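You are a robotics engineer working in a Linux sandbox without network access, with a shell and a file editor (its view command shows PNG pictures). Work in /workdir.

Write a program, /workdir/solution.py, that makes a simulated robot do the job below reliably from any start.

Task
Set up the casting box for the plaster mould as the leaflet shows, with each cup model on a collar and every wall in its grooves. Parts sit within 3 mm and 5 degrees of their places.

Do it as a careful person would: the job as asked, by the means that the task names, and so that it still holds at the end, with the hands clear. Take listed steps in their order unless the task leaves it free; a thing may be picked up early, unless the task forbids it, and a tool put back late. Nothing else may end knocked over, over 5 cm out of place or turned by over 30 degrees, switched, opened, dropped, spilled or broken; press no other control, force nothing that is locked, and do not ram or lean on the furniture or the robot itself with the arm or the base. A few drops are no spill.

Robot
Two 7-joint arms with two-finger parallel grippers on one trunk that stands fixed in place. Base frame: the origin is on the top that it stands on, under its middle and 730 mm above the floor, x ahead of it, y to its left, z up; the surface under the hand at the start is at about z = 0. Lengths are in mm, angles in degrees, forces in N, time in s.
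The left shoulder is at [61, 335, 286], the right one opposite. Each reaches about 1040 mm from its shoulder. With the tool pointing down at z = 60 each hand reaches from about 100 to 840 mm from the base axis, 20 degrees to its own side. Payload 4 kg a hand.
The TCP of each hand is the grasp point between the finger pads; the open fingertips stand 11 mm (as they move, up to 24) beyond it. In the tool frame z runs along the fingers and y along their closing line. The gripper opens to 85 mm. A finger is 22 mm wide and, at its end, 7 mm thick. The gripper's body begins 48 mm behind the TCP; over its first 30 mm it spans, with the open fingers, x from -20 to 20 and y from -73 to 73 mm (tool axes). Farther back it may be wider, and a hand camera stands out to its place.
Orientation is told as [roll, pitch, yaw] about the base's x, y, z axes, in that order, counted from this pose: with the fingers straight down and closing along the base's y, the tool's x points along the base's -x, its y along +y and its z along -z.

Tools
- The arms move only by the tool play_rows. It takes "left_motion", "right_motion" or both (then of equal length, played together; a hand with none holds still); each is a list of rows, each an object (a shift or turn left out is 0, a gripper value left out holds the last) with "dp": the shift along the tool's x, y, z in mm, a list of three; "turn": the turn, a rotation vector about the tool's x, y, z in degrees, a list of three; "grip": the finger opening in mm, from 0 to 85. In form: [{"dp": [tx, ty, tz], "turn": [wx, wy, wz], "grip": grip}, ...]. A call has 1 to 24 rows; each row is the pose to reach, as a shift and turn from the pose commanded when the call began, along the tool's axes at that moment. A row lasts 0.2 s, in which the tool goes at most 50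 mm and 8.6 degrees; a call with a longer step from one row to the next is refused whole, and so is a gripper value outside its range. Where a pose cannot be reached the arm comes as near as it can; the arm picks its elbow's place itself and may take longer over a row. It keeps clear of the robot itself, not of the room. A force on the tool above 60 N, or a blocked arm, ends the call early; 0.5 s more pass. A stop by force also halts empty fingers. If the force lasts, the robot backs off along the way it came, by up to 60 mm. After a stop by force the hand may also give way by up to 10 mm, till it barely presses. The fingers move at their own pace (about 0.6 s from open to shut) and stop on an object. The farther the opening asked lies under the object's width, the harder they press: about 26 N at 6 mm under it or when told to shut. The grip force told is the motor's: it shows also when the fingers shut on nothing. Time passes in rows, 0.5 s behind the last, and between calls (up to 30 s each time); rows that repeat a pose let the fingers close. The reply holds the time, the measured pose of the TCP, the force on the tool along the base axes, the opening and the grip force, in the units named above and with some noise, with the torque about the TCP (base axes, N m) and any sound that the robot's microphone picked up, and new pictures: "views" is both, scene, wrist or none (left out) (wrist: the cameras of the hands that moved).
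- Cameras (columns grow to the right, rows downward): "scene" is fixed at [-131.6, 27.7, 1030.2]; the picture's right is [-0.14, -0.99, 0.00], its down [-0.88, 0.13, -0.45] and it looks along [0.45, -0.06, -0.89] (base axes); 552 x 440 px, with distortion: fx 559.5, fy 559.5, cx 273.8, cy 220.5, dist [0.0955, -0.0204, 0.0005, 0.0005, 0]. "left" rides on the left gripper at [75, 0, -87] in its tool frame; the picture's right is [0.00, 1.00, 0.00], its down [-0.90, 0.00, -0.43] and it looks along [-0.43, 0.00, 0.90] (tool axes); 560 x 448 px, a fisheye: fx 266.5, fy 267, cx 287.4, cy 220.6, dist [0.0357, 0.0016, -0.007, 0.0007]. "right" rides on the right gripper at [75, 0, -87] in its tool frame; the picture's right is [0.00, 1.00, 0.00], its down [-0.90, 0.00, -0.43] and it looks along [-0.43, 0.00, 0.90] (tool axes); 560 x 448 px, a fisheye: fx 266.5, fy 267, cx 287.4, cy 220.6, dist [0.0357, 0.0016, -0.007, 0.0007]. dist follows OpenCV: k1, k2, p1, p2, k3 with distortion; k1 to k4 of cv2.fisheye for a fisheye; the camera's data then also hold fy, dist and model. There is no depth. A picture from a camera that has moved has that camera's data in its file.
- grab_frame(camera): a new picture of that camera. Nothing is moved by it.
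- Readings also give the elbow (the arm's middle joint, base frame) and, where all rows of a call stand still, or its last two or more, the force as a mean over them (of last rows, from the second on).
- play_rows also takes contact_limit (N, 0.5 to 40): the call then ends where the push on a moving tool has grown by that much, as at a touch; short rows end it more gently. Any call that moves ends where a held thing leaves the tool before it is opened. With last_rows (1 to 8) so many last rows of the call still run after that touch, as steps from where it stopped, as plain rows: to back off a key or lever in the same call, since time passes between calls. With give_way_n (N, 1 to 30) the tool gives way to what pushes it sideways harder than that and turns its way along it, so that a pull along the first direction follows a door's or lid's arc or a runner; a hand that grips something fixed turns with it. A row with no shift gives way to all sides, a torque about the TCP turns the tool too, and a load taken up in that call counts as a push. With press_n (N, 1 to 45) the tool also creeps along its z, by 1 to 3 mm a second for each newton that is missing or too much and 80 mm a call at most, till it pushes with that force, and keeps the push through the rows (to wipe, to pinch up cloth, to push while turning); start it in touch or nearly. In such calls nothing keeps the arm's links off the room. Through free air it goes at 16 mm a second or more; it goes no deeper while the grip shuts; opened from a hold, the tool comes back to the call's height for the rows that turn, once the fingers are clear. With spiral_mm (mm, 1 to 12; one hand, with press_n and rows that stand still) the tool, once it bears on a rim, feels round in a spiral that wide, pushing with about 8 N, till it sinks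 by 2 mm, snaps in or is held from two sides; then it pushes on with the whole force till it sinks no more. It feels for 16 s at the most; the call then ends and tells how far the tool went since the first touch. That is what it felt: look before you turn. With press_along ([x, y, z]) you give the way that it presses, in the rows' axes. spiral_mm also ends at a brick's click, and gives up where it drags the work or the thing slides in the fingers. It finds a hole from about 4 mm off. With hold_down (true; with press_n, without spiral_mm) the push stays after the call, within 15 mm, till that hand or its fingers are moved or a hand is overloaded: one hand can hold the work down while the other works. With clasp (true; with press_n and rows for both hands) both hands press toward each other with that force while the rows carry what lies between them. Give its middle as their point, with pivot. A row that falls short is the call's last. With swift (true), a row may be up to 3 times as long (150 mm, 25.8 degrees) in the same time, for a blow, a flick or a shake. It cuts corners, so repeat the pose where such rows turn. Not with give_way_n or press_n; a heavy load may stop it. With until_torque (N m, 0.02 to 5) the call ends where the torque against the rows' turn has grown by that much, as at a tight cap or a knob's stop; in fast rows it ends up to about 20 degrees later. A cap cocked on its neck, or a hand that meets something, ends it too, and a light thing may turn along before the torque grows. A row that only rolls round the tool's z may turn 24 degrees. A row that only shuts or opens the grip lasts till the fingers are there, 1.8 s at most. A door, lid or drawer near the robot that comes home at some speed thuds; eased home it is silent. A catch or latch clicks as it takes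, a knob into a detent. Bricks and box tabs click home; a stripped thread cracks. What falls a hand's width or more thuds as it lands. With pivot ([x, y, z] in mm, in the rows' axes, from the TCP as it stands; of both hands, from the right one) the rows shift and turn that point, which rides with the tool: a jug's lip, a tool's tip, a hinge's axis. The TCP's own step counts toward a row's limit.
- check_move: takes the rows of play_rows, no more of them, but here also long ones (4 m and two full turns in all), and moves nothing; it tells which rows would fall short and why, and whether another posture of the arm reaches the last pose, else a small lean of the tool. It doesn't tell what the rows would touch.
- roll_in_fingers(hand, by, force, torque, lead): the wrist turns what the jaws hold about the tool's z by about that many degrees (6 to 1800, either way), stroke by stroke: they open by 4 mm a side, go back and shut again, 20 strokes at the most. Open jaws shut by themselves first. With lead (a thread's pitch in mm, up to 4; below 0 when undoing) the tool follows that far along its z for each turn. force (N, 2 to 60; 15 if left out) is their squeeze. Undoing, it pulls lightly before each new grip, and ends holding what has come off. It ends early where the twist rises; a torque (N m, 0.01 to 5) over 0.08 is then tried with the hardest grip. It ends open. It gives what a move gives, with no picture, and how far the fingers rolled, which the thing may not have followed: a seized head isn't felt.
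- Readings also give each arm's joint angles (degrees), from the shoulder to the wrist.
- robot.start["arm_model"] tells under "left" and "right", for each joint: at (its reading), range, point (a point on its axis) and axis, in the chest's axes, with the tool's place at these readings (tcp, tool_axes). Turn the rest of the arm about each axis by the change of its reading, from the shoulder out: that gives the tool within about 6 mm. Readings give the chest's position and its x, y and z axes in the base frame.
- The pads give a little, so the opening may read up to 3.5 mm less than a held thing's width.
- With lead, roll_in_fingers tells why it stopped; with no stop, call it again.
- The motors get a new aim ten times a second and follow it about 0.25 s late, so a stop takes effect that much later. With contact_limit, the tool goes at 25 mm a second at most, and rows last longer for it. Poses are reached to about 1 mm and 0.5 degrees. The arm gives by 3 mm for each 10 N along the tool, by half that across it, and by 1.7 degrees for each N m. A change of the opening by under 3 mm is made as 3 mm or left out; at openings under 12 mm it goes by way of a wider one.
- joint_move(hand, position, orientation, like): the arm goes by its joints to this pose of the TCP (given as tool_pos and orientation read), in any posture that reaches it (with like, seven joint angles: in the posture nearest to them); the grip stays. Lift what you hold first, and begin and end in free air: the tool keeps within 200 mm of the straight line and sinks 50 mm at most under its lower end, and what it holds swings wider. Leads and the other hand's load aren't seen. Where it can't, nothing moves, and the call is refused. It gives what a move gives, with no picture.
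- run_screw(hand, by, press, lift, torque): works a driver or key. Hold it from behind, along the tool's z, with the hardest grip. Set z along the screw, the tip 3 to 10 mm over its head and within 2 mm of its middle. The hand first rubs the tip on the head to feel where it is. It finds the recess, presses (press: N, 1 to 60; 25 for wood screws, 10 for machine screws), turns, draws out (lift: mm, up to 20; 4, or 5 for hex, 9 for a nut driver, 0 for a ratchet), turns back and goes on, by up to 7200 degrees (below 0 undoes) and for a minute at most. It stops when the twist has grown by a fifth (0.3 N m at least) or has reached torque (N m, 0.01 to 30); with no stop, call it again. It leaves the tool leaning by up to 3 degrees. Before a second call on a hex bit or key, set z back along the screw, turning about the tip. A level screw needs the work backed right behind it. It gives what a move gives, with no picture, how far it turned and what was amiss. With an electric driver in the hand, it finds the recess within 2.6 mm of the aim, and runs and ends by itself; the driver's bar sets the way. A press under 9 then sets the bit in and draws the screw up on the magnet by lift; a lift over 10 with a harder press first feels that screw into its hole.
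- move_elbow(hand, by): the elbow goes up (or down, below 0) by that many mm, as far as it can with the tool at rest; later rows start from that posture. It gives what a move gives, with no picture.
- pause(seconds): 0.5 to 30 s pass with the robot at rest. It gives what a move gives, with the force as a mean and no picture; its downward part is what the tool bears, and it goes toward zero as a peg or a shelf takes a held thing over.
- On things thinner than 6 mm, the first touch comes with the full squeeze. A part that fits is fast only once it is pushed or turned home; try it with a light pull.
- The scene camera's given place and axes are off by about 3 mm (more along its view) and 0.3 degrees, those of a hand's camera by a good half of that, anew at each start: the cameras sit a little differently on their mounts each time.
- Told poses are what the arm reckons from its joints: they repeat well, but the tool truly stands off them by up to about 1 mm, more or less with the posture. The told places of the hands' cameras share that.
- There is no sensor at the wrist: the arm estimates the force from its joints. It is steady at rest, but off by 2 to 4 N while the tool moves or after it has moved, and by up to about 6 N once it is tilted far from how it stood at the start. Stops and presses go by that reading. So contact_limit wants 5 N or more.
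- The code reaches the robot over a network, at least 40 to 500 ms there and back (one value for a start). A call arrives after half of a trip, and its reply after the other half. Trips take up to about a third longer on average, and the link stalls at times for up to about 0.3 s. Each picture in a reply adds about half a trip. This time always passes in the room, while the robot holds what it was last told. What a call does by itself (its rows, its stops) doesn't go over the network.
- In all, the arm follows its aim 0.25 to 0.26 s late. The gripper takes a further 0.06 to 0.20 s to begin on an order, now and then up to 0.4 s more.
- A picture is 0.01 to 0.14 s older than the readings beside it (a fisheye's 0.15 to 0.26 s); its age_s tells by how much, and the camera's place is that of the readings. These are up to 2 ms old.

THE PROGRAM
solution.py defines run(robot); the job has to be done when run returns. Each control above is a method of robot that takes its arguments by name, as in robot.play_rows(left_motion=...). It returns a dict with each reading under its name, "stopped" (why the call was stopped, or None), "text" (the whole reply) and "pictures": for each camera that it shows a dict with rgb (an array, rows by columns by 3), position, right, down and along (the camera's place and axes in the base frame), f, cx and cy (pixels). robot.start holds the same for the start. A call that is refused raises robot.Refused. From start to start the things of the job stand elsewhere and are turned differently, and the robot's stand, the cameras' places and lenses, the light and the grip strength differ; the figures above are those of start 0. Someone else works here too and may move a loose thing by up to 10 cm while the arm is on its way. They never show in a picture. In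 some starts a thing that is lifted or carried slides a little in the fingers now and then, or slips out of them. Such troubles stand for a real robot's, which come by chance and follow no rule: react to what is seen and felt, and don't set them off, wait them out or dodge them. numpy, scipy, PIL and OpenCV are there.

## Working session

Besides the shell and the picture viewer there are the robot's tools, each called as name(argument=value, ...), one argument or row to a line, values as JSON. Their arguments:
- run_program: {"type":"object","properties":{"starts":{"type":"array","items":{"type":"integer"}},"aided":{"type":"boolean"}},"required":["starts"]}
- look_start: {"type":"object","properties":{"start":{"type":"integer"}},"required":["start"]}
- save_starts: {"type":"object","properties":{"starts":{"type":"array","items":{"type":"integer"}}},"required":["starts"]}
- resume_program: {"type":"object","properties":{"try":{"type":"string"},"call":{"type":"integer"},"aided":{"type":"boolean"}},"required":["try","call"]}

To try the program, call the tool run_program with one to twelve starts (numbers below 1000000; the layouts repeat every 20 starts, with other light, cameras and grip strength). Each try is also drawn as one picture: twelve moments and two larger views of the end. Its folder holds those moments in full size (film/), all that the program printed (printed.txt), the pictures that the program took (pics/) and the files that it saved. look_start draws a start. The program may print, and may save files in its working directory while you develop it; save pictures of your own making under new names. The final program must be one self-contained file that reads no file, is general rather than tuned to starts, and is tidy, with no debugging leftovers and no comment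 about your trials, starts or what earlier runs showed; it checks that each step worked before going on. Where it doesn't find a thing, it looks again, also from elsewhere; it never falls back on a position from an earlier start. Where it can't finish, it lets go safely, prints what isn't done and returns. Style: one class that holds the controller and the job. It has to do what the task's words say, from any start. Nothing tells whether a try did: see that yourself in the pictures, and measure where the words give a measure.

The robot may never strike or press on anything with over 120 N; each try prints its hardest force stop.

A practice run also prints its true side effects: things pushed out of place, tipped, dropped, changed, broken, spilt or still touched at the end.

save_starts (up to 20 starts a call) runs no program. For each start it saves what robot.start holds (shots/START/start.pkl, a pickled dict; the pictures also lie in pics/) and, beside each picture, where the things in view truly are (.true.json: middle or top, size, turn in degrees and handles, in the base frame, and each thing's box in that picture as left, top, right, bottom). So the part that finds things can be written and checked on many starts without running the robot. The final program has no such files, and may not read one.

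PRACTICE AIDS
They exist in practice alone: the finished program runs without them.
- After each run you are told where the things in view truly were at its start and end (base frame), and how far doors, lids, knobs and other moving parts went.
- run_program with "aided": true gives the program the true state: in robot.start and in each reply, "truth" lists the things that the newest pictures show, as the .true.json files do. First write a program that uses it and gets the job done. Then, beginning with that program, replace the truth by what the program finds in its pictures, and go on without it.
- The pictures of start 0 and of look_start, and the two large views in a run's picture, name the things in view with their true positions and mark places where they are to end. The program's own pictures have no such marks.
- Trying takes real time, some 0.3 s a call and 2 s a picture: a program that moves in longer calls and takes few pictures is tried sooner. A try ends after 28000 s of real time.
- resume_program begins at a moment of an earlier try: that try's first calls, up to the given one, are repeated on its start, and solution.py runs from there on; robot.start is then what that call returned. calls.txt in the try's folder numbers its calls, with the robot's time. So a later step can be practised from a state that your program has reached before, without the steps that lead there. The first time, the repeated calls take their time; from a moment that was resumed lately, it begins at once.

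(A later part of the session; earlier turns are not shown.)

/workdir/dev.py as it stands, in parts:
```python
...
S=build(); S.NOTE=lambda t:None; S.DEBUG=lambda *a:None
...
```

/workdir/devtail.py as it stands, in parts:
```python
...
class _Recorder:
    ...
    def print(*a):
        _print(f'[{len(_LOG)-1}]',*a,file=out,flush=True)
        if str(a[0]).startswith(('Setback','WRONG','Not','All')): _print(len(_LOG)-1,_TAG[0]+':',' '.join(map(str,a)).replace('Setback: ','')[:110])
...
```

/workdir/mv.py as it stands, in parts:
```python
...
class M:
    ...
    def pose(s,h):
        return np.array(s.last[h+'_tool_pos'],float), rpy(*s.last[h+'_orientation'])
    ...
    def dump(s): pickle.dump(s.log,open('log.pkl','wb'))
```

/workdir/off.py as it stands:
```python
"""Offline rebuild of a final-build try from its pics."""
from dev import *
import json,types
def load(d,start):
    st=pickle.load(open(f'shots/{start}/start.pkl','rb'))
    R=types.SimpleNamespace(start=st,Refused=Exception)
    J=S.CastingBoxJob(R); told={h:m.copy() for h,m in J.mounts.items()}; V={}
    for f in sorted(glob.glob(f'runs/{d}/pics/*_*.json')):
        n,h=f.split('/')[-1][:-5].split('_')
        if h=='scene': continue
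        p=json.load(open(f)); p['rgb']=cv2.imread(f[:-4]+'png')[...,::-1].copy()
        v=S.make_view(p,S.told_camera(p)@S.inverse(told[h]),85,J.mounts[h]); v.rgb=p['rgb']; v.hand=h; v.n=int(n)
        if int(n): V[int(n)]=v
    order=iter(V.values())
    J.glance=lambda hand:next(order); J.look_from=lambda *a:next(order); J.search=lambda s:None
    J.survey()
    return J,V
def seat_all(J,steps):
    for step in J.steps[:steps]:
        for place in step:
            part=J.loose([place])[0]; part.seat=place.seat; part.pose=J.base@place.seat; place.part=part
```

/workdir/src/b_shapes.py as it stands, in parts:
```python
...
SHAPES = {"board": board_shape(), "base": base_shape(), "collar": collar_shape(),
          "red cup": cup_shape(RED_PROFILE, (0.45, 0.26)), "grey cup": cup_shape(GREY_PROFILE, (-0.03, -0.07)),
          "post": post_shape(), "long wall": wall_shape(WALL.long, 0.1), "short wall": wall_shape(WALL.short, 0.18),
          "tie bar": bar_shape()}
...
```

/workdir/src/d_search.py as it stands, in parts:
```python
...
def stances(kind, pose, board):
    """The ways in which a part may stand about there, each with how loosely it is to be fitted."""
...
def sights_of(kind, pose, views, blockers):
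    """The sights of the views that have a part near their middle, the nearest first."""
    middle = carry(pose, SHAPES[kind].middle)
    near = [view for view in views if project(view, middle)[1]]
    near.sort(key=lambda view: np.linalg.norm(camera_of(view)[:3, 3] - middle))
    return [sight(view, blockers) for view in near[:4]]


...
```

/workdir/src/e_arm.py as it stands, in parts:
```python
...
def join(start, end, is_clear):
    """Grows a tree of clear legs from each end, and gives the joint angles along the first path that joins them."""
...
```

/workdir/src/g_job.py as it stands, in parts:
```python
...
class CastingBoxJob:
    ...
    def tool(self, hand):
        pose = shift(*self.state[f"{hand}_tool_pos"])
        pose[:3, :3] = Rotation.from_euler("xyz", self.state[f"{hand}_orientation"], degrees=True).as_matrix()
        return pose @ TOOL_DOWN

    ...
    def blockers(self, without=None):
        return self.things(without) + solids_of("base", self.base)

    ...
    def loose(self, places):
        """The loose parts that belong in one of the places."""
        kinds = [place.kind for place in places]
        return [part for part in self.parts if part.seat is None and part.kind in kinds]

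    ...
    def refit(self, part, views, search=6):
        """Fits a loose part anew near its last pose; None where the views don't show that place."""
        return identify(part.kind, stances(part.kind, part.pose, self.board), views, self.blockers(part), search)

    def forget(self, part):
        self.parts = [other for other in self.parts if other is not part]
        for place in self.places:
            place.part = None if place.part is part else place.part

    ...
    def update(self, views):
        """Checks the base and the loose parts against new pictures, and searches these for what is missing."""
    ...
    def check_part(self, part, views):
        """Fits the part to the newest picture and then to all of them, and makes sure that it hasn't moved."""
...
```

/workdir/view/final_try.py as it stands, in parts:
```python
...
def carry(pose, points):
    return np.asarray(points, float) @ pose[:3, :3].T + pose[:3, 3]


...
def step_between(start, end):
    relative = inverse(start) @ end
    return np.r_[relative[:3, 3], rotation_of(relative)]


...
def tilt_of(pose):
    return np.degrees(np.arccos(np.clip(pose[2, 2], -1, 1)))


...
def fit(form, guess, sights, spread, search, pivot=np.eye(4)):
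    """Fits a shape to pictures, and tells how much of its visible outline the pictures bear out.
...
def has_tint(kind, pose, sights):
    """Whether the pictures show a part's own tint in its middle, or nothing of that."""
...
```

```bash
cd /workdir && cat dev.py | head -40; grep -n '"post"' src/b_shapes.py src/f_plan.py src/d_search.py src/c_vision.py | head -30; cat > t66.py <<'E'
from off import *
J,V=load('054_start350',350)
seat_all(J,2)
for place in J.steps[2][:3]:
    pass
pickle.dump((J.board,J.base,J.mounts),open('state350.pkl','wb'))
for p in J.parts: print(p.kind,p.pose[:3,3].round(),p.seat is not None)
E
python t66.py
```

```text
import sys,pickle,glob,importlib.util,numpy as np,cv2
from cam import sheet,save,truth
np.set_printoptions(precision=2,suppress=True,linewidth=160)
def build(parts='abcdefgh'):
    src=''.join(open(f).read() for f in sorted(glob.glob('/workdir/src/*.py')) if f.split('/')[-1][0] in parts)
    import types; m=types.ModuleType('sol'); exec(compile(src,'sol','exec'),m.__dict__); return m
S=build(); S.NOTE=lambda t:None; S.DEBUG=lambda *a:None
def toolpose(l,h):
    T=np.eye(4); T[:3,:3]=S.Rotation.from_euler('xyz',l[h+'_orientation'],degrees=True).as_matrix(); T=T@S.TOOL_DOWN; T[:3,3]=l[h+'_tool_pos']; return T
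def views(d,mounts=None):
    L=pickle.load(open(d+'/log.pkl','rb')); mounts={} if mounts is None else mounts; out=[]
    for h in S.HANDS: mounts[h]=S.inverse(toolpose(L[0],h))@S.told_camera(L[0]['pictures'][h])
    for n,l in enumerate(L):
        for h,p in l.get('pictures',{}).items():
            if h=='scene' or h+'_orientation' not in l: continue
            v=S.make_view(p,toolpose(l,h),l[h+'_grip_width'],mounts[h]); v.hand=h; v.rgb=p['rgb']; v.tag=l.get('tag',''); v.l=l; v.n=n; out.append(v)
    return out
def overlay(v,items,z=3,pad=20,jaws=False,crop=True,gain=1):
    im=cv2.resize(np.clip(v.rgb*gain,0,255).astype(np.uint8),None,fx=z,fy=z,interpolation=cv2.INTER_CUBIC); allp=[]
    for kind,pose,bl in items:
        e=S.find_edges(v,S.SHAPES[kind],pose,S.sight(v,bl)[2],3)
        if not len(e.points): continue
        px=S.project(v,e.points)[0]; ag=S.matches(e.offsets,e.weights,np.zeros(len(px)),1.0)[1]; allp.append(px)
        for p,a in zip(px,ag): cv2.circle(im,tuple(np.round(((p+.5)*z-.5)*8).astype(int)),8,(0,255,0) if a>0.4 else (255,0,255),-1,cv2.LINE_AA,3)
    if jaws:
        uv=np.stack(np.meshgrid(np.arange(0,560,1.),np.arange(0,448,1.)),-1).reshape(-1,2)
        a=(uv-v.centre)/v.focal; td=np.linalg.norm(a,axis=1)+1e-9; t=td.copy()
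        for _ in range(9): t=td/np.polyval([*v.lens[::-1],1.0],t*t)
        P=S.carry(S.camera_of(v),300*np.column_stack([a/td[:,None]*np.sin(t)[:,None],np.cos(t)]))
        m=(~S.unblocked(v,P,S.sight(v)[2],0)).reshape(448,560).astype(np.uint8)
        cs,_=cv2.findContours(m,cv2.RETR_LIST,cv2.CHAIN_APPROX_NONE); cv2.drawContours(im,[c*z+z//2 for c in cs],-1,(0,255,255),1)
    if crop and allp:
        p=np.vstack(allp); lo=np.maximum(p.min(0)-pad,0).astype(int)*z; hi=(p.max(0)+pad).astype(int)*z; im=im[lo[1]:hi[1],lo[0]:hi[0]]
    return im
def at(x,y,z,yaw=0): return S.shift(x,y,z)@S.turn(z=yaw)
def desc(T): return f'{T[:3,3]} yaw {S.yaw_of(T):.2f} tilt {S.tilt_of(T):.2f}'

def startviews(i):
    s=pickle.load(open(f'/workdir/shots/{i}/start.pkl','rb')); out=[]
    for h in S.HANDS:
src/b_shapes.py:145:          "post": post_shape(), "long wall": wall_shape(WALL.long, 0.1), "short wall": wall_shape(WALL.short, 0.18),
src/f_plan.py:28:          "post": grasps(26, 64, (0, 90, 180, 270), STEEP_LEANS, (0, 4, -4)),
src/f_plan.py:48:    corners = [make_place("post", shift(a * x, b * y, BASE.floor) @ turn(z=yaw), BASE.top - BASE.floor, (0,))
src/d_search.py:112:        yaws = (0, 90, 180, 270) if kind == "post" else (0,)
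tie bar [464. -55.  11.] False
red cup [218.   1.  43.] True
collar [218.   1.  29.] True
tie bar [464. 125.  11.] False
collar [290.  39.  30.] True
post [ 349. -265.   11.] False
long wall [376. 305.  23.] False
post [ 434. -265.   11.] False
post [ 433. -180.   11.] False
short wall [255. 305.  23.] False
post [ 349. -180.   11.] False
grey cup [290.  39.  44.] True
long wall [436. 305.  24.] False
short wall [315. 305.  23.] False
```

```bash
cd /workdir && cat src/c_vision.py | sed -n 1,260p
```

```text
# ---------------------------------------------------------------- pictures

CHANNELS = np.array([[0.33, 0.34, 0.33], [1.0, -1.0, 0.0], [0.5, 0.5, -1.0]], np.float32)
FIELD = np.radians(59.0)


def told_camera(picture):
    pose = shift(*picture["position"])
    u, _, vt = np.linalg.svd(np.column_stack([picture["right"], picture["down"], picture["along"]]))
    pose[:3, :3] = u @ vt
    return pose


def make_view(picture, tool, opening, mount):
    """A hand camera's picture. The mount is the camera's pose in the tool frame, and is shared by its views.

    The gripper's body, at the bottom of the picture, serves as the grey that tints are counted from.
    """
    rgb = np.asarray(picture["rgb"], np.float32)
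    tints = -np.diff(np.log(cv2.GaussianBlur(rgb, (0, 0), 1.0) + 6.0), axis=2)
    rows, columns = rgb.shape[:2]
    grey = np.median(tints[rows * 9 // 10:, columns * 2 // 5:columns * 3 // 5], axis=(0, 1))
    return Record(tool=tool, opening=opening, mount=mount, channels=rgb @ CHANNELS.T, tints=tints - grey,
                  size=np.array([columns, rows]), focal=np.array([picture["f"], picture["fy"]]),
                  centre=np.array([picture["cx"], picture["cy"]]), lens=np.asarray(picture["dist"], float)[:4],
                  field=None)


def camera_of(view):
    return view.tool @ view.mount


def project(view, points):
    """The pixels of points in a fisheye picture, and which of them lie in its field."""
    local = carry(inverse(camera_of(view)), points)
    across = np.hypot(local[..., 0], local[..., 1]) + 1e-9
    angle = np.arctan2(across, local[..., 2])
    radius = angle * np.polyval([*view.lens[::-1], 1.0], angle ** 2)
    pixels = local[..., :2] * (radius / across)[..., None] * view.focal + view.centre
    return pixels, (angle < FIELD) & (pixels > 3).all(axis=-1) & (pixels < view.size - 4).all(axis=-1)


def sample(image, pixels):
    pixels = pixels.astype(np.float32)
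    return cv2.remap(image, pixels[..., 0], pixels[..., 1], cv2.INTER_LINEAR, borderMode=cv2.BORDER_REPLICATE)


def unblocked(view, points, blockers, margin):
    """Which points are not hidden by the (pose, solid) blockers."""
    eye = camera_of(view)[:3, 3]
    free = np.ones(len(points), bool)
    rays = unit(points - eye)
    for pose, body in blockers:
        toward = carry(pose, body.middle) - eye
        near = free & (np.linalg.norm(np.cross(rays, toward), axis=1) < body.radius + abs(margin))
        if near.any():
            back = inverse(pose)
            free[near] = ~crosses(body, carry(back, points[near]), carry(back, eye), margin)
    return free


def sight(view, blockers=(), frame=np.eye(4)):
    """A view, the frame that a part is fixed in while it is taken, and what may hide the part."""
    return view, frame, [(view.tool, body) for body in hand_shape(round(view.opening)).jaws] + list(blockers)


def outline(form, eye):
    """Points on a shape's edges and contours as seen from the eye, and their directions across them."""
    points = form.edges[:, :3]
    across = unit(np.cross(form.edges[:, 3:], points - eye))
    x, y, radius, z, outward, upward = form.flanks.T
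    distance = np.hypot(eye[0] - x, eye[1] - y) + 1e-9
    cos = (outward * radius - upward * (eye[2] - z)) / (outward * distance + 1e-9)
    seen = np.abs(cos) < 0.98
    for side in (-1, 1):
        angle = np.arctan2(eye[1] - y, eye[0] - x) + side * np.arccos(np.clip(cos, -1, 1))
        c, s = np.cos(angle), np.sin(angle)
        points = np.vstack([points, np.column_stack([x + radius * c, y + radius * s, z])[seen]])
        across = np.vstack([across, np.column_stack([outward * c, outward * s, upward])[seen]])
    return points, across


def find_edges(view, form, pose, blockers, reach):
    """Looks across each visible piece of a shape's outline, up to reach pixels, for steps of colour.

    Gives the outline's points, how their pixels move across the outline per mm, and the offsets and weights of the
    three best steps at each.
    """
    eye = camera_of(view)[:3, 3]
    points, across = outline(form, carry(inverse(pose), eye))
    points, across = carry(pose, points), across @ pose[:3, :3].T
    seen = project(view, points)[1]
    seen[seen] = unblocked(view, points[seen], [(pose, body) for body in form.solids], -0.35)
    seen[seen] = unblocked(view, points[seen], blockers, 1.5)
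    points, across = points[seen], across[seen]
    if not len(points):
        return Record(points=points, slopes=points, offsets=points, weights=points)
    pixels = project(view, points)[0]
    along = unit(project(view, points + 0.1 * np.cross(across, unit(points - eye)))[0] - pixels)
    normal = np.column_stack([-along[:, 1], along[:, 0]])
    slopes = across * ((project(view, points + 0.1 * across)[0] - pixels) * normal).sum(axis=1)[:, None] / 0.1
    steps = np.arange(-reach - 2, reach + 2.1, 0.5)
    track = pixels[:, None] + steps[None, :, None] * normal[:, None]
    colours = sum(sample(view.channels, track + side * along[:, None]) for side in (-1, 0, 1)) / 3
    change = np.linalg.norm(gaussian_filter1d(colours, 1.6, axis=1, order=1, mode="nearest"), axis=2) * 2
    before, here, after = change[:, :-2], change[:, 1:-1], change[:, 2:]
    peak = (here > before) & (here >= after) & (np.abs(steps[1:-1]) <= reach)
    offsets = steps[1:-1] + 0.25 * (before - after) / np.minimum(before - 2 * here + after, -1e-6)
    faint = 1.0 + 0.02 * colours[:, 1:-1, 0]
    weights = peak * here ** 2 / (here ** 2 + faint ** 2) * np.sqrt(here / (here.max(axis=1, keepdims=True) + 1e-6))
    best = np.argsort(-weights, axis=1)[:, :3]
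    return Record(points=points, slopes=slopes, offsets=np.take_along_axis(offsets, best, 1),
                  weights=np.take_along_axis(weights, best, 1))


def steps_of(found):
    return np.vstack([edges.offsets for edges in found]), np.vstack([edges.weights for edges in found])


def jacobian(edges, frame):
    """How the edges move in the picture when their points are nudged along the axes of a frame."""
    slopes = edges.slopes @ frame[:3, :3]
    return np.hstack([slopes, np.radians(np.cross(carry(inverse(frame), edges.points), slopes))])


def matches(offsets, weights, predicted, tolerance):
    """For each point the step that agrees best with its predicted offset, and how well it does."""
    agreement = weights * np.exp(-0.5 * ((offsets - predicted[..., None]) / tolerance) ** 2)
    best = agreement.argmax(axis=-1)[..., None]
    chosen = np.take_along_axis(np.broadcast_to(offsets, agreement.shape), best, -1)
    return chosen[..., 0], np.take_along_axis(agreement, best, -1)[..., 0]


def solve(rows, offsets, weights, step, prior, spread, tolerances):
    """Robust least squares for the step that takes the edges to the steps of colour, held by a prior."""
    stiffness = np.diag(1.0 / np.asarray(spread, float) ** 2)
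    for tolerance in tolerances:
        for _ in range(3):
            chosen, trust = matches(offsets, weights, rows @ step, tolerance)
            weighted = rows.T * trust / max(1.0, tolerance ** 2)
            step = np.linalg.solve(weighted @ rows + stiffness, weighted @ chosen + stiffness @ prior)
    return step


def best_on_grid(rows, offsets, weights, search):
    """Of a grid of steps, as wide as the search, the one that the most edges agree with."""
    some = slice(None, None, 1 + len(rows) // 300)
    counts = np.minimum(6, np.ceil(search * np.percentile(np.abs(rows), 90, axis=0) / 2.0)).astype(int)
    steps = np.array(list(product(*[np.arange(-n, n + 1) * wide / max(n, 1) for wide, n in zip(search, counts)])))
    return steps[matches(offsets[some], weights[some], steps @ rows[some].T, 1.8)[1].sum(axis=1).argmax()]


def descend(form, guess, sights, spread, search, pivot):
    """Takes a guess to the best step on a grid, and from there to the nearest edges in the pictures."""
    pose, body = guess, form.solids[0]
    scale = max(view.focal[0] / np.linalg.norm(carry(frame @ guess, body.middle) - camera_of(view)[:3, 3])
                for view, frame, _ in sights)
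    widest = 1.2 * scale * (search[:3].max() + np.radians(search[3:].max()) * body.radius)
    for stage, tolerances in enumerate(((2.5, 1.8, 1.2), (1.5, 1.0, 0.8), (0.8, 0.7))):
        reach = (4 + min(28, round(widest)), 4, 3)[stage]
        found = [find_edges(view, form, frame @ pose, blockers, reach) for view, frame, blockers in sights]
        rows = np.vstack([jacobian(edges, frame @ pose @ pivot) for edges, (_, frame, _) in zip(found, sights)])
        offsets, weights = steps_of(found)
        if len(rows) < 12:
            return Record(pose=guess, support=0.0, count=len(rows))
        step = best_on_grid(rows, offsets, weights, search) if stage == 0 else np.zeros(6)
        step = solve(rows, offsets, weights, step, step_between(pose @ pivot, guess @ pivot), spread, tolerances)
        pose = nudged(pose @ pivot, step) @ inverse(pivot)
    support = matches(offsets, weights, rows @ step, 1.0)[1].mean() - form.handicap
    return Record(pose=pose, support=support, count=len(rows))


def fit(form, guess, sights, spread, search, pivot=np.eye(4)):
    """Fits a shape to pictures, and tells how much of its visible outline the pictures bear out.

    Spread and search are shifts and turns along the axes of the pivot, a frame on the part: how far the guess may be
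    off, and how far to try. A fit close to the guess wins unless a farther one is clearly better.
    """
    near, far = (descend(form, guess, sights, spread, wide * np.array(search, float), pivot) for wide in (0, 1))
    return far if far.support > near.support + 0.03 else near


def has_tint(kind, pose, sights):
    """Whether the pictures show a part's own tint in its middle, or nothing of that."""
    form, tints = SHAPES[kind], []
    for view, frame, blockers in sights:
        points = carry(frame @ pose, form.core)
        pixels, seen = project(view, points)
        seen[seen] = unblocked(view, points[seen], blockers, 1.5)
        tints.append(sample(view.tints, pixels[None])[0, seen])
    tints = np.vstack(tints)
    return not len(tints) or np.linalg.norm(np.median(tints, axis=0) - form.tint) < 1.25 * form.leeway


def locate_camera(views):
    """Corrects the place of the views' shared mount by where they show the wide open finger pads."""
    mount, told = views[0].mount, views[0].mount.copy()
    for stage, tolerances in enumerate(((2, 1.5), (1.5, 1), (1, 0.8))):
        found = [find_edges(view, pads_shape(view.opening), view.tool, [], 4 if stage else 14) for view in views]
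        rows = np.vstack([-jacobian(edges, camera_of(view)) for edges, view in zip(found, views)])
        offsets, weights = steps_of(found)
        step = np.zeros(6) if stage else best_on_grid(rows, offsets, weights, np.array([5, 5, 6, 0, 0, 0]))
        mount[:] = nudged(mount, solve(rows, offsets, weights, step, step_between(mount, told),
                                       (2, 2, 2, 0.03, 0.03, 0.08), tolerances))


def aim_camera(views, guess):
    """Turns the views' shared mount until they agree on the pose of the base, with the pads kept where they show."""
    mount, before, base = views[0].mount, views[0].mount.copy(), guess
    for stage, tolerances in enumerate(((3, 2), (1.5, 1), (1, 0.8))):
        near = [find_edges(view, pads_shape(view.opening), view.tool, [], 4) for view in views]
        far = [find_edges(view, SHAPES["base"], base, sight(view)[2], 4 if stage else 7) for view in views]
        rows = np.vstack([np.hstack([-jacobian(edges, camera_of(view)), on_base * jacobian(edges, base)])
                          for on_base, found in enumerate((near, far)) for edges, view in zip(found, views)])
        prior = np.r_[step_between(mount, before), step_between(base, guess)]
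        step = solve(rows, *steps_of(near + far), np.zeros(12), prior,
                     (2, 2, 2, 0.12, 0.12, 0.12, 4, 4, 1, 0.3, 0.3, 2), tolerances)
        mount[:], base = nudged(mount, step[:6]), nudged(base, step[6:])
```

```bash
cd /workdir && grep -n "def post_shape" -A22 src/b_shapes.py; grep -n "def discover_stray" -B32 -A32 src/d_search.py; grep -n "def has_fallen" -A6 src/*.py; grep -n "LOOSELY" src/*.py | head -3; sed -n 1,40p src/f_plan.py; grep -n "def reluctance" -A16 src/f_plan.py
```

```text
110:def post_shape():
111-    """The grooves lie in the faces toward +x and +y."""
112-    h, g, d = POST.half, POST.groove, POST.half - POST.groove_depth
113-    top = [(-h, -h), (h, -h), (h, -g), (d, -g), (d, g), (h, g), (h, h), (g, h), (g, d), (-g, d), (-g, h), (-h, h)]
114-    pin = ((POST.pin_radius, POST.height), (POST.pin_radius, POST.pin_top))
115-    edges = [loop(top, POST.height, 1.5), loop(rectangle(h, h), POST.chamfer, 1.5),
116-             uprights(rectangle(h, h), POST.chamfer, POST.height, 4),
117-             circle(POST.pin_radius, POST.pin_top - 0.7, 12, POST.pin, POST.pin)]
118-    return shape([box((-h, h), (-h, h), (0, POST.height)), revolved(pin, POST.pin, POST.pin)], edges, (-0.02, -0.02),
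119-                 90, [flank(pin, 3, POST.pin, POST.pin)], [loop(rectangle(h, h), z, 2) for z in (0, POST.height)],
120-                 on_its_side(((h, 0), (h, POST.height)), 2 * h))
121-
122-
123-def wall_shape(length, handicap):
124-    x, y = length / 2, WALL.thickness / 2
125-    top = [loop(rectangle(x, y), WALL.height, 3)]
126-    top += [line((a * x, -y, WALL.height), (a * x, y, WALL.height), 0.6) for a in (-1, 1)]
127-    ends = [uprights(rectangle(x, y), 20, WALL.height, 4)] + [line((a * x, -y, 0), (a * x, y, 0), 1) for a in (-1, 1)]
128-    return shape([box((-x, x), (-y, y), (0, WALL.height))], top + ends, (-0.03, -0.04), 180, girth=top,
129-                 handicap=handicap)
130-
131-
132-def bar_shape():
167-    room = CELL * cv2.distanceTransform(free.astype(np.uint8), cv2.DIST_L2, 3)
168-    return [shift(x, y, BOARD.top) for x, y in GRID[::20, ::20][room[::20, ::20] > radius]]
169-
170-
171-def ranked(fits, support, count=0):
172-    """The fits that have the right tint, and more than this support from this many points; the best first."""
173-    good = [found for found in fits if found and found.tinted and found.support > support and found.count > count]
174-    return sorted(good, key=lambda found: -found.support)
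175-
176-
177-def vacant_cells(board, blockers):
178-    """The free cells on this side of the board's far edge; the leaflet's pictures lie beyond it."""
179-    return free_cells(blockers) & (GRID[..., 0] < board[0, 3] + BOARD.width / 2)
180-
181-
182-def discover(kind, count, views, board, blockers):
183-    """The good fits of a kind of part that the views show standing upright beside the blockers."""
184-    form, beyond, is_wall = SHAPES[kind], board_edge(board, GRID)[0], "wall" in kind
185-    floors, vacant = [(BOARD.top + HOLDER.floor * is_wall, beyond < 15)], vacant_cells(board, blockers)
186-    if kind != "base" and not is_wall:
187-        floors.append((0.0, beyond >= 15))
188-    poses = [pose for floor, cells in floors
189-             for pose in proposals(form, form.upright, views, floor, vacant & cells, count + (8 if is_wall else 3))]
190-    return ranked((identify(kind, stances(kind, pose, board), views, blockers, 6) for pose in poses), CONVINCING)
191-
192-
193-def tipped(form, pose):
194-    """The pose and its neighbours, tipped every way about the part's middle, each to be fitted loosely."""
195-    middle = shift(*carry(pose, form.middle))
196-    return [(middle @ turn(x, y) @ inverse(middle) @ pose, LOOSELY) for x, y in product((0, -15, 15), repeat=2)]
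197-
198-
199:def discover_stray(kind, views, board, blockers, cells):
200-    """The sure fits of a part that may have fallen over, and may lie on the base or lean against something.
201-
202-    More of its outline has to show than one picture holds, since that would leave its distance open.
203-    """
204-    form = SHAPES[kind]
205-    rests, floors = filter(None, (form.upright, form.fallen)), np.linspace(0, BOARD.top + BASE.top, 4)
206-    fits = [identify(kind, [(pose, LOOSELY)], views, blockers, 6) for rest, floor in product(rests, floors)
207-            for pose in proposals(form, rest, views, floor, cells, 2)]
208-    for keep, tipping in ((5, False), (3, True), (2, True), (2, False)):
209-        fits = [identify(kind, tipped(form, found.pose) if tipping else stances(kind, found.pose, board), views,
210-                         blockers, 4) for found in ranked(fits, 0, TWO_OUTLINES)[:keep]]
211-    DEBUG("stray", kind, [(carry(f.pose, form.middle).round(), round(tilt_of(f.pose)), round(f.support, 2), f.count) for f in fits if f])
212-    return ranked(fits, CERTAIN, TWO_OUTLINES)
213-
214-
215-def stained_end_first(base, views):
216-    """The base's ends differ by their plaster stains alone; its x is taken to point to the more stained pin."""
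217-    rings = [np.vstack([circle(radius, BASE.top, 40, side * BASE.pin_x)[:, :3] for radius in (16, 22, 28)])
218-             for side in (-1, 1)]
219-    points = carry(base, np.vstack(rings))
220-    paleness = np.ones(len(points))
221-    for view, _, blockers in sights_of("base", base, views, []):
222-        pixels, seen = project(view, points)
223-        seen &= unblocked(view, points, blockers, 2)
224-        paleness[seen] = np.minimum(paleness, sample(view.tints, pixels[None])[0, :, 0])[seen]
225-    rear, front = np.minimum(paleness, 0).reshape(2, -1).mean(axis=1)
226-    DEBUG("stains", rear, front)
227-    return base if front > rear else base @ turn(z=180)
src/d_search.py:99:def has_fallen(pose):
src/d_search.py-100-    return tilt_of(pose) > 45
src/d_search.py-101-
src/d_search.py-102-
src/d_search.py-103-def stances(kind, pose, board):
src/d_search.py-104-    """The ways in which a part may stand about there, each with how loosely it is to be fitted."""
src/d_search.py-105-    level, is_round = (4, 4, 0.3, 0.1, 0.1, 3), not SHAPES[kind].period
src/d_search.py:11:LOOSELY = (4, 4, 4, 4, 4, 3)
src/d_search.py:113:        return [(pose @ middle @ turn(x=flip) @ turn(z=yaw) @ inverse(middle), LOOSELY if is_stray else level)
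src/d_search.py:196:    return [(middle @ turn(x, y) @ inverse(middle) @ pose, LOOSELY) for x, y in product((0, -15, 15), repeat=2)]


# ---------------------------------------------------------------- grips and places

def grasps(width, low, headings, leans, offsets=(0,), rolls=(0,)):
    """Ways to hold a part, the plainest first, with the fingertips so low on it.

    Each has the tool's pose in the part's frame and the part's grip in the tool's frame. The hand leans in the plane
    of its pads; where it also rolls across that plane, the shutting pads turn the part along.
    """
    found = []
    for lean, offset, heading, roll in product(leans, offsets, headings, rolls):
        slant, lift = np.sin(np.radians(lean)), (width / 2 + 10) * abs(np.sin(np.radians(roll)))
        pads = turn(z=heading) @ shift(offset, 0, low + 8)
        tool = shift(-8 * slant, 0, 11 * abs(slant) - 8 + lift) @ turn(y=lean) @ TOOL_DOWN @ shift(z=-fingertip(width))
        found.append(Record(tool=pads @ shift(z=-4) @ turn(x=roll) @ shift(z=4) @ tool, grip=inverse(pads @ tool),
                            pads=pads, cost=0.7 * abs(lean) + 0.7 * abs(offset) + 3 * abs(roll),
                            style=(lean, offset, heading * (len(headings) <= 4))))
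    return Record(width=width, ways=sorted(found, key=lambda way: way.cost))


ALL_ROUND = range(0, 360, 15)
LEANS = (0, 15, -15, 25, -25, 35, -35, 45, -45)
STEEP_LEANS = LEANS + (55, -55, 65, -65, 72, 90, -90, 105, -105, 120, -120, 135, -135)
OFFSETS = (0, 15, -15, 30, -30)
GRASPS = {"collar": grasps(56, 3, ALL_ROUND, STEEP_LEANS), "red cup": grasps(48, 5, ALL_ROUND, STEEP_LEANS),
          "grey cup": grasps(48, 5, ALL_ROUND, STEEP_LEANS),
          "post": grasps(26, 64, (0, 90, 180, 270), STEEP_LEANS, (0, 4, -4)),
          "long wall": grasps(6, 54, (0, 180), LEANS, OFFSETS), "short wall": grasps(6, 54, (0, 180), LEANS, OFFSETS),
          "tie bar": grasps(16, 2.5, (0, 180), LEANS, OFFSETS, (0, 6, -6, 12, -12))}


def reluctance(hand, part, way):
    """What speaks against a grasp at first sight: its own cost, a reach across, and a slant to get at a fallen part."""
    across = np.clip(-0.25 * SIDES[hand] * part.pose[1, 3], 0, 35)
    slant = max(0, tilt_of(way.tool) - tilt_of(part.pose @ way.tool))
    return way.cost + across + 1.5 * slant * has_fallen(part.pose)


def make_place(kind, seat, entry, headings, posts=()):
33:def reluctance(hand, part, way):
34-    """What speaks against a grasp at first sight: its own cost, a reach across, and a slant to get at a fallen part."""
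35-    across = np.clip(-0.25 * SIDES[hand] * part.pose[1, 3], 0, 35)
36-    slant = max(0, tilt_of(way.tool) - tilt_of(part.pose @ way.tool))
37-    return way.cost + across + 1.5 * slant * has_fallen(part.pose)
38-
39-
40-def make_place(kind, seat, entry, headings, posts=()):
41-    """Entry is the height above its seat at which a part first meets the box; posts are the corners that it spans."""
42-    return Record(kind=kind, seat=seat, entry=entry, headings=headings, posts=posts, part=None, seen=seat)
43-
44-
45-def make_places():
46-    """The places on the base, step by step as the leaflet has them."""
47-    x, y, collar_top, post_top = BASE.socket_x, BASE.socket_y, BASE.top + COLLAR.height, BASE.floor + POST.height
48-    corners = [make_place("post", shift(a * x, b * y, BASE.floor) @ turn(z=yaw), BASE.top - BASE.floor, (0,))
49-               for a, b, yaw in ((-1, -1, 0), (1, -1, 90), (1, 1, 180), (-1, 1, 270))]
```

```bash
cd /workdir && cat > t67.py <<'E'
from off import *
J,V=load('054_start350',350)
seat_all(J,2)
posts=[p for p in J.parts if p.kind=='post']
for place in J.steps[2][:3]:
    part=posts.pop(); part.seat=place.seat; part.pose=J.base@place.seat; place.part=part
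J.forget(posts[0]); J.tried=[1]
def D(*a): print('   ',*a)
S.DEBUG=D
def show(p): 
    R=p[:3,:3]; return f'mid {S.carry(p,S.SHAPES["post"].middle)} x {R[:,0]} z {R[:,2]}'
J.update([V[n] for n in (267,269,271)])
part=J.loose(J.steps[2])[0]; print(show(part.pose))
for a,b,more in ((276,277,(282,284)),(291,292,(298,300)),(304,305,(310,312)),(317,318,(323,325)),(331,332,(339,341)),(344,345,())):
    V[b].opening=42
    before=part.pose
    try: J.check_part(part,[V[a],V[b]]); print('ok')
    except RuntimeError as e: print(e)
    print(a,show(part.pose),S.step_between(before,part.pose))
    if more: J.update([V[n] for n in more]); part=J.loose(J.steps[2])[0]; print('  upd',show(part.pose))
E
python t67.py
```

```text
    base [-0.62  0.15  0.61  0.77  0.33 -0.01] 0.81 1690
    stray post [(array([ 309., -200.,   25.]), 90, np.float64(0.8), 475), (array([ 309., -200.,   25.]), 90, np.float64(0.8), 475)]
    found post [ 308.88 -248.81   25.1 ] 90 0.8
mid [ 309.08 -200.31   24.81] x [ 1.   -0.   -0.01] z [ 0.    1.   -0.01]
    part [  -0.04   -0.58   99.31 -126.61  127.61    0.2 ] 0.86 95
    part [ 0.17 -0.55  0.3  -0.25  0.24 90.91] 0.84 201
the post has moved
276 mid [ 309.27 -198.3    24.87] x [ 1.   -0.   -0.01] z [-0.   -1.    0.01] [  0.13  -0.02  99.01 179.95   0.     0.11]
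    base [ 0.03 -0.08  0.21  0.04 -0.13 -0.05] 0.8 1526
  upd mid [ 309.   -198.03   24.81] x [ 1. -0. -0.] z [-0. -1.  0.]
    part [   0.17   -0.64   96.32 -179.91    0.49   -0.05] 0.88 120
    part [-0.1   0.9  -2.41  0.86  0.07 -0.17] 0.88 247
the post has moved
291 mid [ 309.13 -199.77   24.07] x [ 1. -0. -0.] z [0.   1.   0.01] [   0.06   -1.54   98.73 -179.06    0.     -0.15]
    base [ 0.49  0.66  0.04  0.3  -0.28 -0.48] 0.86 183
  upd mid [ 308.84 -200.27   23.84] x [ 1.   -0.   -0.01] z [0. 1. 0.]
    part [   0.6    -1.45   98.75   -0.69 -179.91    0.28] 0.91 120
    part [ 0.05  0.36 -0.44  0.15  0.05  0.63] 0.91 234
the post has moved
304 mid [ 309.5  -198.08   25.67] x [ 1.   -0.   -0.01] z [-0. -1. -0.] [  0.66  -1.81  99.19 179.97  -0.    -0.06]
    base [-0.45 -0.61 -0.02 -0.22  0.31  0.49] 0.82 1233
  upd mid [ 309.01 -200.27   25.01] x [ 1.   -0.   -0.01] z [ 0.    1.   -0.01]
    part [  -0.16   -0.97   99.47 -127.28  126.4     0.71] 0.88 92
    part [ 0.16 -1.02  0.54 -0.5  -0.04  0.05] 0.84 199
the post has moved
317 mid [ 309.08 -198.33   24.73] x [ 1.   -0.   -0.01] z [-0. -1.  0.] [  -0.      0.05   98.95 -179.74    0.     -0.13]
    base [-0.01 -0.05 -0.19 -0.08 -0.02 -0.01] 0.81 1530
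  upd mid [ 309.12 -198.16   24.8 ] x [ 1. -0.  0.] z [-0.   -1.   -0.01]
    part [  -0.28   -0.95   96.98 -179.85    0.43    0.09] 0.87 120
    part [ 0.09 -0.51 -1.71 -0.07  0.07  0.17] 0.86 246
the post has moved
331 mid [ 308.94 -199.85   24.41] x [ 1. -0.  0.] z [0.   1.   0.01] [  -0.18   -0.44   98.69 -179.92    0.     -0.01]
    base [ 0.48  0.55  0.12  0.21 -0.2  -0.44] 0.85 180
  upd mid [ 308.87 -200.4    24.14] x [ 1.   -0.   -0.01] z [0.   1.   0.01]
    part [-0.23 -0.56  0.46  0.39 -0.05  0.82] 0.87 110
    part [ 0.77  0.62  0.03  1.35 -1.28 87.8 ] 0.84 242
ok
344 mid [ 309.4  -199.95   25.84] x [ 1.   -0.   -0.01] z [0.   1.   0.04] [ 0.54  0.06  0.5   2.08 -0.04 -0.  ]
```

```bash
cd /workdir && cat > t68.py <<'E'
from off import *
J,V=load('054_start350',350)
seat_all(J,2)
posts=[p for p in J.parts if p.kind=='post']
for place in J.steps[2][:3]:
    part=posts.pop(); part.seat=place.seat; part.pose=J.base@place.seat; place.part=part
J.forget(posts[0]); J.tried=[1]
J.update([V[n] for n in (267,269,271)])
part=J.loose(J.steps[2])[0]
for b in (277,292,305,318,332,345,347): V[b].opening=42
for ns in ((267,269,271),(277,),(276,277),(282,284),(292,),(291,292),(298,300),(305,),(304,305),(310,312),(318,),(332,),(339,341),(345,),(344,345,347)):
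    G=S.stances('post',part.pose,J.board); sights=S.sights_of('post',part.pose,[V[n] for n in ns],J.blockers(part))
    F=[S.fit(S.SHAPES['post'],p,sights,sp,np.r_[6*(np.abs(p[2,:3])<0.7),0,0,0]) for p,sp in G]
    print(ns,' '.join(f'{f.support:.2f}/{f.count}'+(' |' if i==3 else '') for i,f in enumerate(F)))
    print('       ',[round((f.support-0.5)*f.count) for f in F])
E
python t68.py; grep -n "^POST" -A2 src/b_shapes.py; grep -n "def shape" -A28 src/b_shapes.py; grep -l "post has slipped\|post has to be gripped" runs/*/printed.txt
```

```text
(267, 269, 271) 0.80/475 0.78/480 0.73/485 0.78/485 | 0.78/336 0.79/341 0.77/361 0.77/356
        [143, 133, 114, 135, 96, 99, 99, 97]
(277,) 0.82/167 0.76/166 0.70/170 0.75/171 | 0.86/94 0.86/95 0.85/104 0.86/104
        [53, 43, 34, 44, 34, 34, 36, 37]
(276, 277) 0.76/337 0.75/337 0.71/345 0.71/345 | 0.83/210 0.83/211 0.82/232 0.82/228
        [86, 84, 72, 74, 68, 69, 75, 74]
(282, 284) 0.81/287 0.80/286 0.76/285 0.76/286 | 0.83/235 0.83/234 0.82/250 0.82/251
        [90, 86, 73, 75, 77, 76, 81, 81]
(292,) 0.88/120 0.88/120 0.88/113 0.88/113 | 0.69/177 0.66/177 0.68/173 0.70/173
        [46, 46, 43, 43, 34, 28, 31, 34]
(291, 292) 0.83/247 0.83/246 0.82/229 0.82/230 | 0.68/352 0.65/352 0.68/344 0.71/345
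        [81, 80, 73, 74, 65, 53, 62, 72]
(298, 300) 0.87/253 0.85/251 0.84/237 0.85/237 | 0.72/285 0.67/286 0.72/285 0.77/288
        [95, 87, 80, 84, 63, 50, 63, 78]
(305,) 0.90/169 0.76/168 0.71/173 0.81/173 | 0.91/114 0.91/113 0.91/120 0.91/121
        [67, 43, 37, 54, 47, 46, 50, 50]
(304, 305) 0.85/339 0.75/338 0.69/347 0.78/347 | 0.90/234 0.90/233 0.88/253 0.88/254
        [119, 83, 66, 98, 95, 94, 96, 96]
(310, 312) 0.83/284 0.81/287 0.76/283 0.77/285 | 0.82/237 0.81/238 0.82/252 0.82/251
        [93, 89, 74, 78, 75, 75, 80, 80]
(318,) 0.80/166 0.77/168 0.70/172 0.72/171 | 0.87/95 0.88/93 0.85/103 0.86/105
        [49, 45, 34, 38, 35, 35, 36, 37]
(332,) 0.87/120 0.87/120 0.86/113 0.86/113 | 0.68/179 0.64/179 0.66/174 0.68/174
        [44, 44, 41, 41, 33, 26, 28, 31]
(339, 341) 0.88/254 0.86/252 0.86/238 0.87/240 | 0.73/288 0.69/288 0.74/287 0.79/302
        [97, 91, 85, 88, 66, 53, 68, 87]
(345,) 0.87/110 0.84/111 0.81/110 0.83/110 | 0.79/100 0.79/100 0.80/107 0.81/107
        [40, 38, 34, 37, 29, 29, 32, 33]
(344, 345, 347) 0.84/332 0.82/334 0.80/325 0.80/326 | 0.77/305 0.77/303 0.78/327 0.78/327
        [112, 106, 96, 98, 83, 82, 92, 92]
8:POST = Record(half=13.0, height=97.0, chamfer=2.0, groove=5.0, groove_depth=7.0, pin=-2.0, pin_radius=4.0,
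9-              pin_top=111.0)
10-WALL = Record(long=182.0, short=106.0, thickness=6.0, height=84.0)
55:def shape(solids, edges, tint, period, flanks=(), girth=None, fallen=None, handicap=0.0):
56-    """A part's model.
57-
58-    The tint is the logarithm of red over green and of green over blue. The part looks alike, or nearly, when it is
59-    turned by the period; 0 stands for a round one. The girth is its outline from above, where its edges don't give it.
60-    Upright and fallen are its rests: poses on the origin, each with its girth and period. The handicap is taken off
61-    the support of an outline so plain that other things bear out much of it.
62-    """
63-    edges, middle = np.vstack(edges), solids[0].middle
64-    surface = np.vstack([skin(body, max(5.0, body.radius / 20)) for body in solids])
65-    upright = Record(pose=np.eye(4), girth=edges if girth is None else np.vstack(girth), period=period)
66-    return Record(solids=solids, edges=edges, flanks=np.vstack([np.zeros((0, 6)), *flanks]), skin=surface,
67-                  middle=middle, core=middle + 0.65 * (surface[::1 + len(surface) // 150] - middle),
68-                  tint=np.array(tint), leeway=0.21 + 0.2 * np.hypot(*tint), period=period, upright=upright,
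69-                  fallen=fallen, handicap=handicap)
70-
71-
72-def on_its_side(profile, level):
73-    """The rest of a part that has fallen over, and whose outline then shows on this level."""
74-    radius, half = profile[0][0], profile[-1][1] / 2
75-    corners = [(z - half, side * r) for side in (1, -1) for r, z in profile[::side]]
76-    return Record(pose=shift(-half, 0, radius) @ turn(y=90), girth=loop(corners, level, 2), period=360)
77-
78-
79-def board_shape():
80-    x, y = BOARD.length / 2, BOARD.width / 2
81-    return shape([box((-x, x), (-y, y), (0, BOARD.top))], [loop(rectangle(x, y), BOARD.top, 6)], (0.08, 0.17), 180)
82-
83-
runs/026_start78/printed.txt
runs/028_start10/printed.txt
runs/029_start10/printed.txt
runs/029_start14/printed.txt
runs/029_start17/printed.txt
runs/038_start307/printed.txt
runs/040_start5/printed.txt
runs/040_start9/printed.txt
runs/041_start0/printed.txt
runs/041_start3/printed.txt
runs/041_start7/printed.txt
runs/042_start309/printed.txt
runs/043_start319/printed.txt
runs/044_start329/printed.txt
runs/045_start336/printed.txt
runs/048_start337/printed.txt
runs/054_start350/printed.txt
runs/054_start352/printed.txt
```

```bash
cd /workdir && cat strays.py | head -60; ls runs | wc -l; ls runs/*/log.pkl | wc -l; grep -l "stray" runs/*/printed.txt | tr '\n' ' '; grep -h "^found.* \(8[0-9]\|9[0-9]\|10[0-9]\) 0\.[0-9]*$" runs/*/printed.txt -H | head -40
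```

```text
from dev import *
import types,time
def load(d,calls):
    L=pickle.load(open(f'runs/{d}/log.pkl','rb'))
    J=S.CastingBoxJob(types.SimpleNamespace(start=L[0],Refused=Exception)); V=[]; W={}
    for n,l in enumerate(L):
        for h,p in l.get('pictures',{}).items():
            if h=='scene' or n==0 or (len(V)>=11 and n not in calls): continue
            ll=l if h+'_orientation' in l else L[0]
            v=S.make_view(p,toolpose(ll,h),ll[h+'_grip_width'],J.mounts[h]); v.rgb=p['rgb']
            if n in calls: W[n]=v
            else: V.append(v)
    it=iter(V); J.glance=lambda h:next(it); J.look_from=lambda *a:next(it); J.search=lambda s:None; J.survey()
    return J,W
def seat(J,places):
    for place in places:
        part=J.loose([place])[0]; part.seat=place.seat; part.pose=J.base@place.seat; place.part=part
160
83
```

```bash
cd /workdir && ls runs | tr '\n' ' '; grep -l "from strays" *.py | tr '\n' ' '; for f in $(grep -l "from strays" *.py); do echo "== $f"; head -14 $f | cut -c1-200; done | head -120
```

```text
002_start1 013_start0 013_start3 014_start0 014_start14 014_start3 014_start6 015_start21 015_start26 015_start3 015_start31 015_start35 015_start37 018_start31 018_start35 021_start35 022_start31 022_start35 023_start35 023_start41 023_start44 023_start45 023_start48 023_start49 024_start35 024_start46 024_start52 024_start53 024_start56 024_start59 025_start10 025_start7 026_start53 026_start61 026_start62 026_start63 026_start64 026_start67 026_start70 026_start78 027_start0 027_start2 027_start3 027_start6 028_start10 028_start2 028_start3 028_start7 029_start10 029_start14 029_start17 029_start18 030_start80 030_start85 030_start86 030_start88 030_start89 030_start91 030_start92 030_start94 030_start95 030_start96 030_start97 030_start99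 031_start125 031_start126 031_start128 031_start131 031_start132 031_start154 031_start209 031_start215 032_start236 032_start237 032_start239 032_start240 032_start241 032_start242 032_start243 032_start244 033_start241 033_start247 033_start256 033_start260 033_start261 033_start268 034_start241 035_start241 036_start241 037_start241 038_start300 038_start301 038_start302 038_start303 038_start304 038_start305 038_start306 038_start307 040_start1 040_start2 040_start5 040_start9 041_start0 041_start12 041_start3 041_start7 042_start308 042_start309 042_start310 042_start311 042_start312 042_start313 042_start314 042_start315 043_start316 043_start317 043_start318 043_start319 043_start320 043_start321 043_start322 043_start323 044_start324 044_start325 044_start326 044_start327 044_start328 044_start329 044_start330 044_start331 045_start332 045_start333 045_start334 045_start335 045_start336 045_start337 045_start338 045_start339 047_start333 047_start337 048_start337 049_start340 049_start341 049_start342 049_start343 049_start344 049_start345 049_start346 049_start347 051_start346 052_start346 053_start346 054_start348 054_start349 054_start350 054_start351 054_start352 054_start353 054_start354 054_start366 t47.py == t47.py
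from strays import *
J,W=load('041_start0',range(216,255)); seat(J,J.places[:4]); print(list(W))
for p in J.loose(J.steps[2]): J.forget(p)
ks=list(W); S.DEBUG=lambda *a:None
for f in S.discover_stray('post',[W[k] for k in ks[:2]],J.board,J.blockers(),S.vacant_cells(J.board,J.things())): print('far',f.pose[:3,3],f.pose[:3,2],f.support)
pose=S.shift(356,-157,25)@S.turn(z=-77)@S.turn(y=90)@S.shift(z=-75)
near=[W[k] for k in ks if 244<=k<=250]; ims=[]
for P in (pose,pose@S.shift(z=150)@S.turn(x=180)):
    P=S.identify('post',[(P,S.LOOSELY)],near,J.blockers(),8).pose
    for g in S.stances('post',P,J.board):
        f=S.identify('post',[g],near,J.blockers(),6); print(f.pose[:3,3],f.pose[:3,2],round(f.support,2),f.count)
cv2.imwrite('view/a.png',np.hstack([v.rgb for v in near])[...,::-1])
```

```bash
cd /workdir && ls shots | tr '\n' ' '; ls runs/*/log.pkl | cut -d/ -f2 | tr '\n' ' '; cat > t69.py <<'E'
from strays import *
import sys
stat=dict(n=0,diff=0); margins=[]
def identify(kind, guesses, views, blockers, search):
    sights = S.sights_of(kind, guesses[0][0], views, blockers)
    if not sights: return None
    fits = [S.fit(S.SHAPES[kind], pose, sights, spread, np.r_[search * (np.abs(pose[2, :3]) < 0.7), 0, 0, 0]) for pose, spread in guesses]
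    best = max(fits, key=lambda f: f.support); new=max(fits,key=lambda f:f.support*f.count**0.35)
    if len(fits)>1 and best.support>S.CONVINCING and best.count>=30:
        stat['n']+=1
        if new is not best:
            st=S.step_between(best.pose,new.pose)
            if np.linalg.norm(st[:3])>1.5 or np.linalg.norm(st[3:5])>2 or (kind=='post' and abs(st[5])>5):
                stat['diff']+=1; print(cur,kind,len(views),best.pose[:3,3].round(),round(S.tilt_of(best.pose)),st.round(1),' '.join(f'{f.support:.2f}/{f.count}' for f in fits),flush=True)
    best.tinted = S.has_tint(kind, best.pose, sights)
    if not best.tinted and best.support < S.CERTAIN: best.support = 0.0
    return best if best.count >= 30 else None
S.identify=identify
for d in sys.argv[1:]:
    cur=d+' survey'
    L=pickle.load(open(f'runs/{d}/log.pkl','rb'))
    calls=[n for n,l in enumerate(L) if l.get('tag','').startswith('approach') and l.get('pictures') and 'wall' not in l['tag']]
    J,W=load(d,calls)
    for n,v in W.items():
        kind=L[n]['tag'][9:]; parts=[p for p in J.parts if p.kind==kind]
        if not parts: continue
        part=min(parts,key=lambda p:np.linalg.norm(p.pose[:2,3]-v.tool[:2,3])); cur=f'{d} {n}'
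        others=J.parts; J.parts=[part]; J.refit(part,[v],8); J.parts=others
    print(d,stat,flush=True)
E
(python t69.py 038_start300 038_start301 038_start302 038_start303 033_start247 033_start256 > o1.txt 2>&1 & python t69.py 038_start304 038_start305 038_start306 033_start260 033_start261 033_start268 > o2.txt 2>&1; wait); cat o1.txt o2.txt | cut -c1-220
```

```text
0 1 10 102 103 105 106 109 11 114 115 116 12 120 122 129 13 134 135 136 14 149 15 155 16 169 17 175 18 189 19 195 2 3 301 302 304 333 337 346 350 4 5 6 7 8 9 013_start0 013_start3 014_start0 014_start14 014_start3 014_start6 015_start21 015_start26 015_start3 015_start31 015_start35 015_start37 018_start31 018_start35 022_start31 022_start35 023_start35 023_start41 023_start44 023_start45 023_start48 023_start49 024_start35 024_start46 024_start52 024_start53 024_start56 024_start59 025_start10 025_start7 026_start53 026_start61 026_start62 026_start63 026_start64 026_start67 026_start70 026_start78 027_start0 027_start2 027_start3 027_start6 028_start10 028_start2 028_start3 028_start7 029_start10 029_start14 029_start17 029_start18 030_start80 031_start125 031_start126 031_start128 031_start131 031_start132 031_start154 031_start209 031_start215 033_start241 033_start247 033_start256 033_start260 033_start261 033_start268 034_start241 035_start241 036_start241 037_start241 040_start1 040_start2 040_start5 040_start9 041_start0 041_start12 041_start3 041_start7 047_start333 047_start337 048_start337 051_start346 052_start346 053_start346 Traceback (most recent call last):
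  File "/workdir/t69.py", line 21, in <module>
    L=pickle.load(open(f'runs/{d}/log.pkl','rb'))
                  ~~~~^^^^^^^^^^^^^^^^^^^^^^^^^^
FileNotFoundError: [Errno 2] No such file or directory: 'runs/038_start300/log.pkl'
Traceback (most recent call last):
  File "/workdir/t69.py", line 21, in <module>
    L=pickle.load(open(f'runs/{d}/log.pkl','rb'))
                  ~~~~^^^^^^^^^^^^^^^^^^^^^^^^^^
FileNotFoundError: [Errno 2] No such file or directory: 'runs/038_start304/log.pkl'
```

```bash
cd /workdir && (timeout 560 python t69.py 031_start125 031_start126 031_start128 031_start131 031_start132 033_start247 033_start256 > o1.txt 2>&1 & timeout 560 python t69.py 031_start154 031_start209 031_start215 033_start241 033_start260 033_start261 033_start268 > o2.txt 2>&1; wait); cat o1.txt o2.txt | cut -c1-220
```

```text
031_start125 {'n': 18, 'diff': 0}
031_start126 {'n': 34, 'diff': 0}
031_start128 {'n': 50, 'diff': 0}
031_start131 {'n': 70, 'diff': 0}
031_start132 {'n': 86, 'diff': 0}
033_start247 {'n': 102, 'diff': 0}
033_start256 {'n': 118, 'diff': 0}
031_start154 {'n': 21, 'diff': 0}
031_start209 {'n': 41, 'diff': 0}
031_start215 {'n': 62, 'diff': 0}
033_start241 {'n': 79, 'diff': 0}
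033_start260 {'n': 95, 'diff': 0}
033_start261 {'n': 111, 'diff': 0}
033_start268 {'n': 127, 'diff': 0}
```

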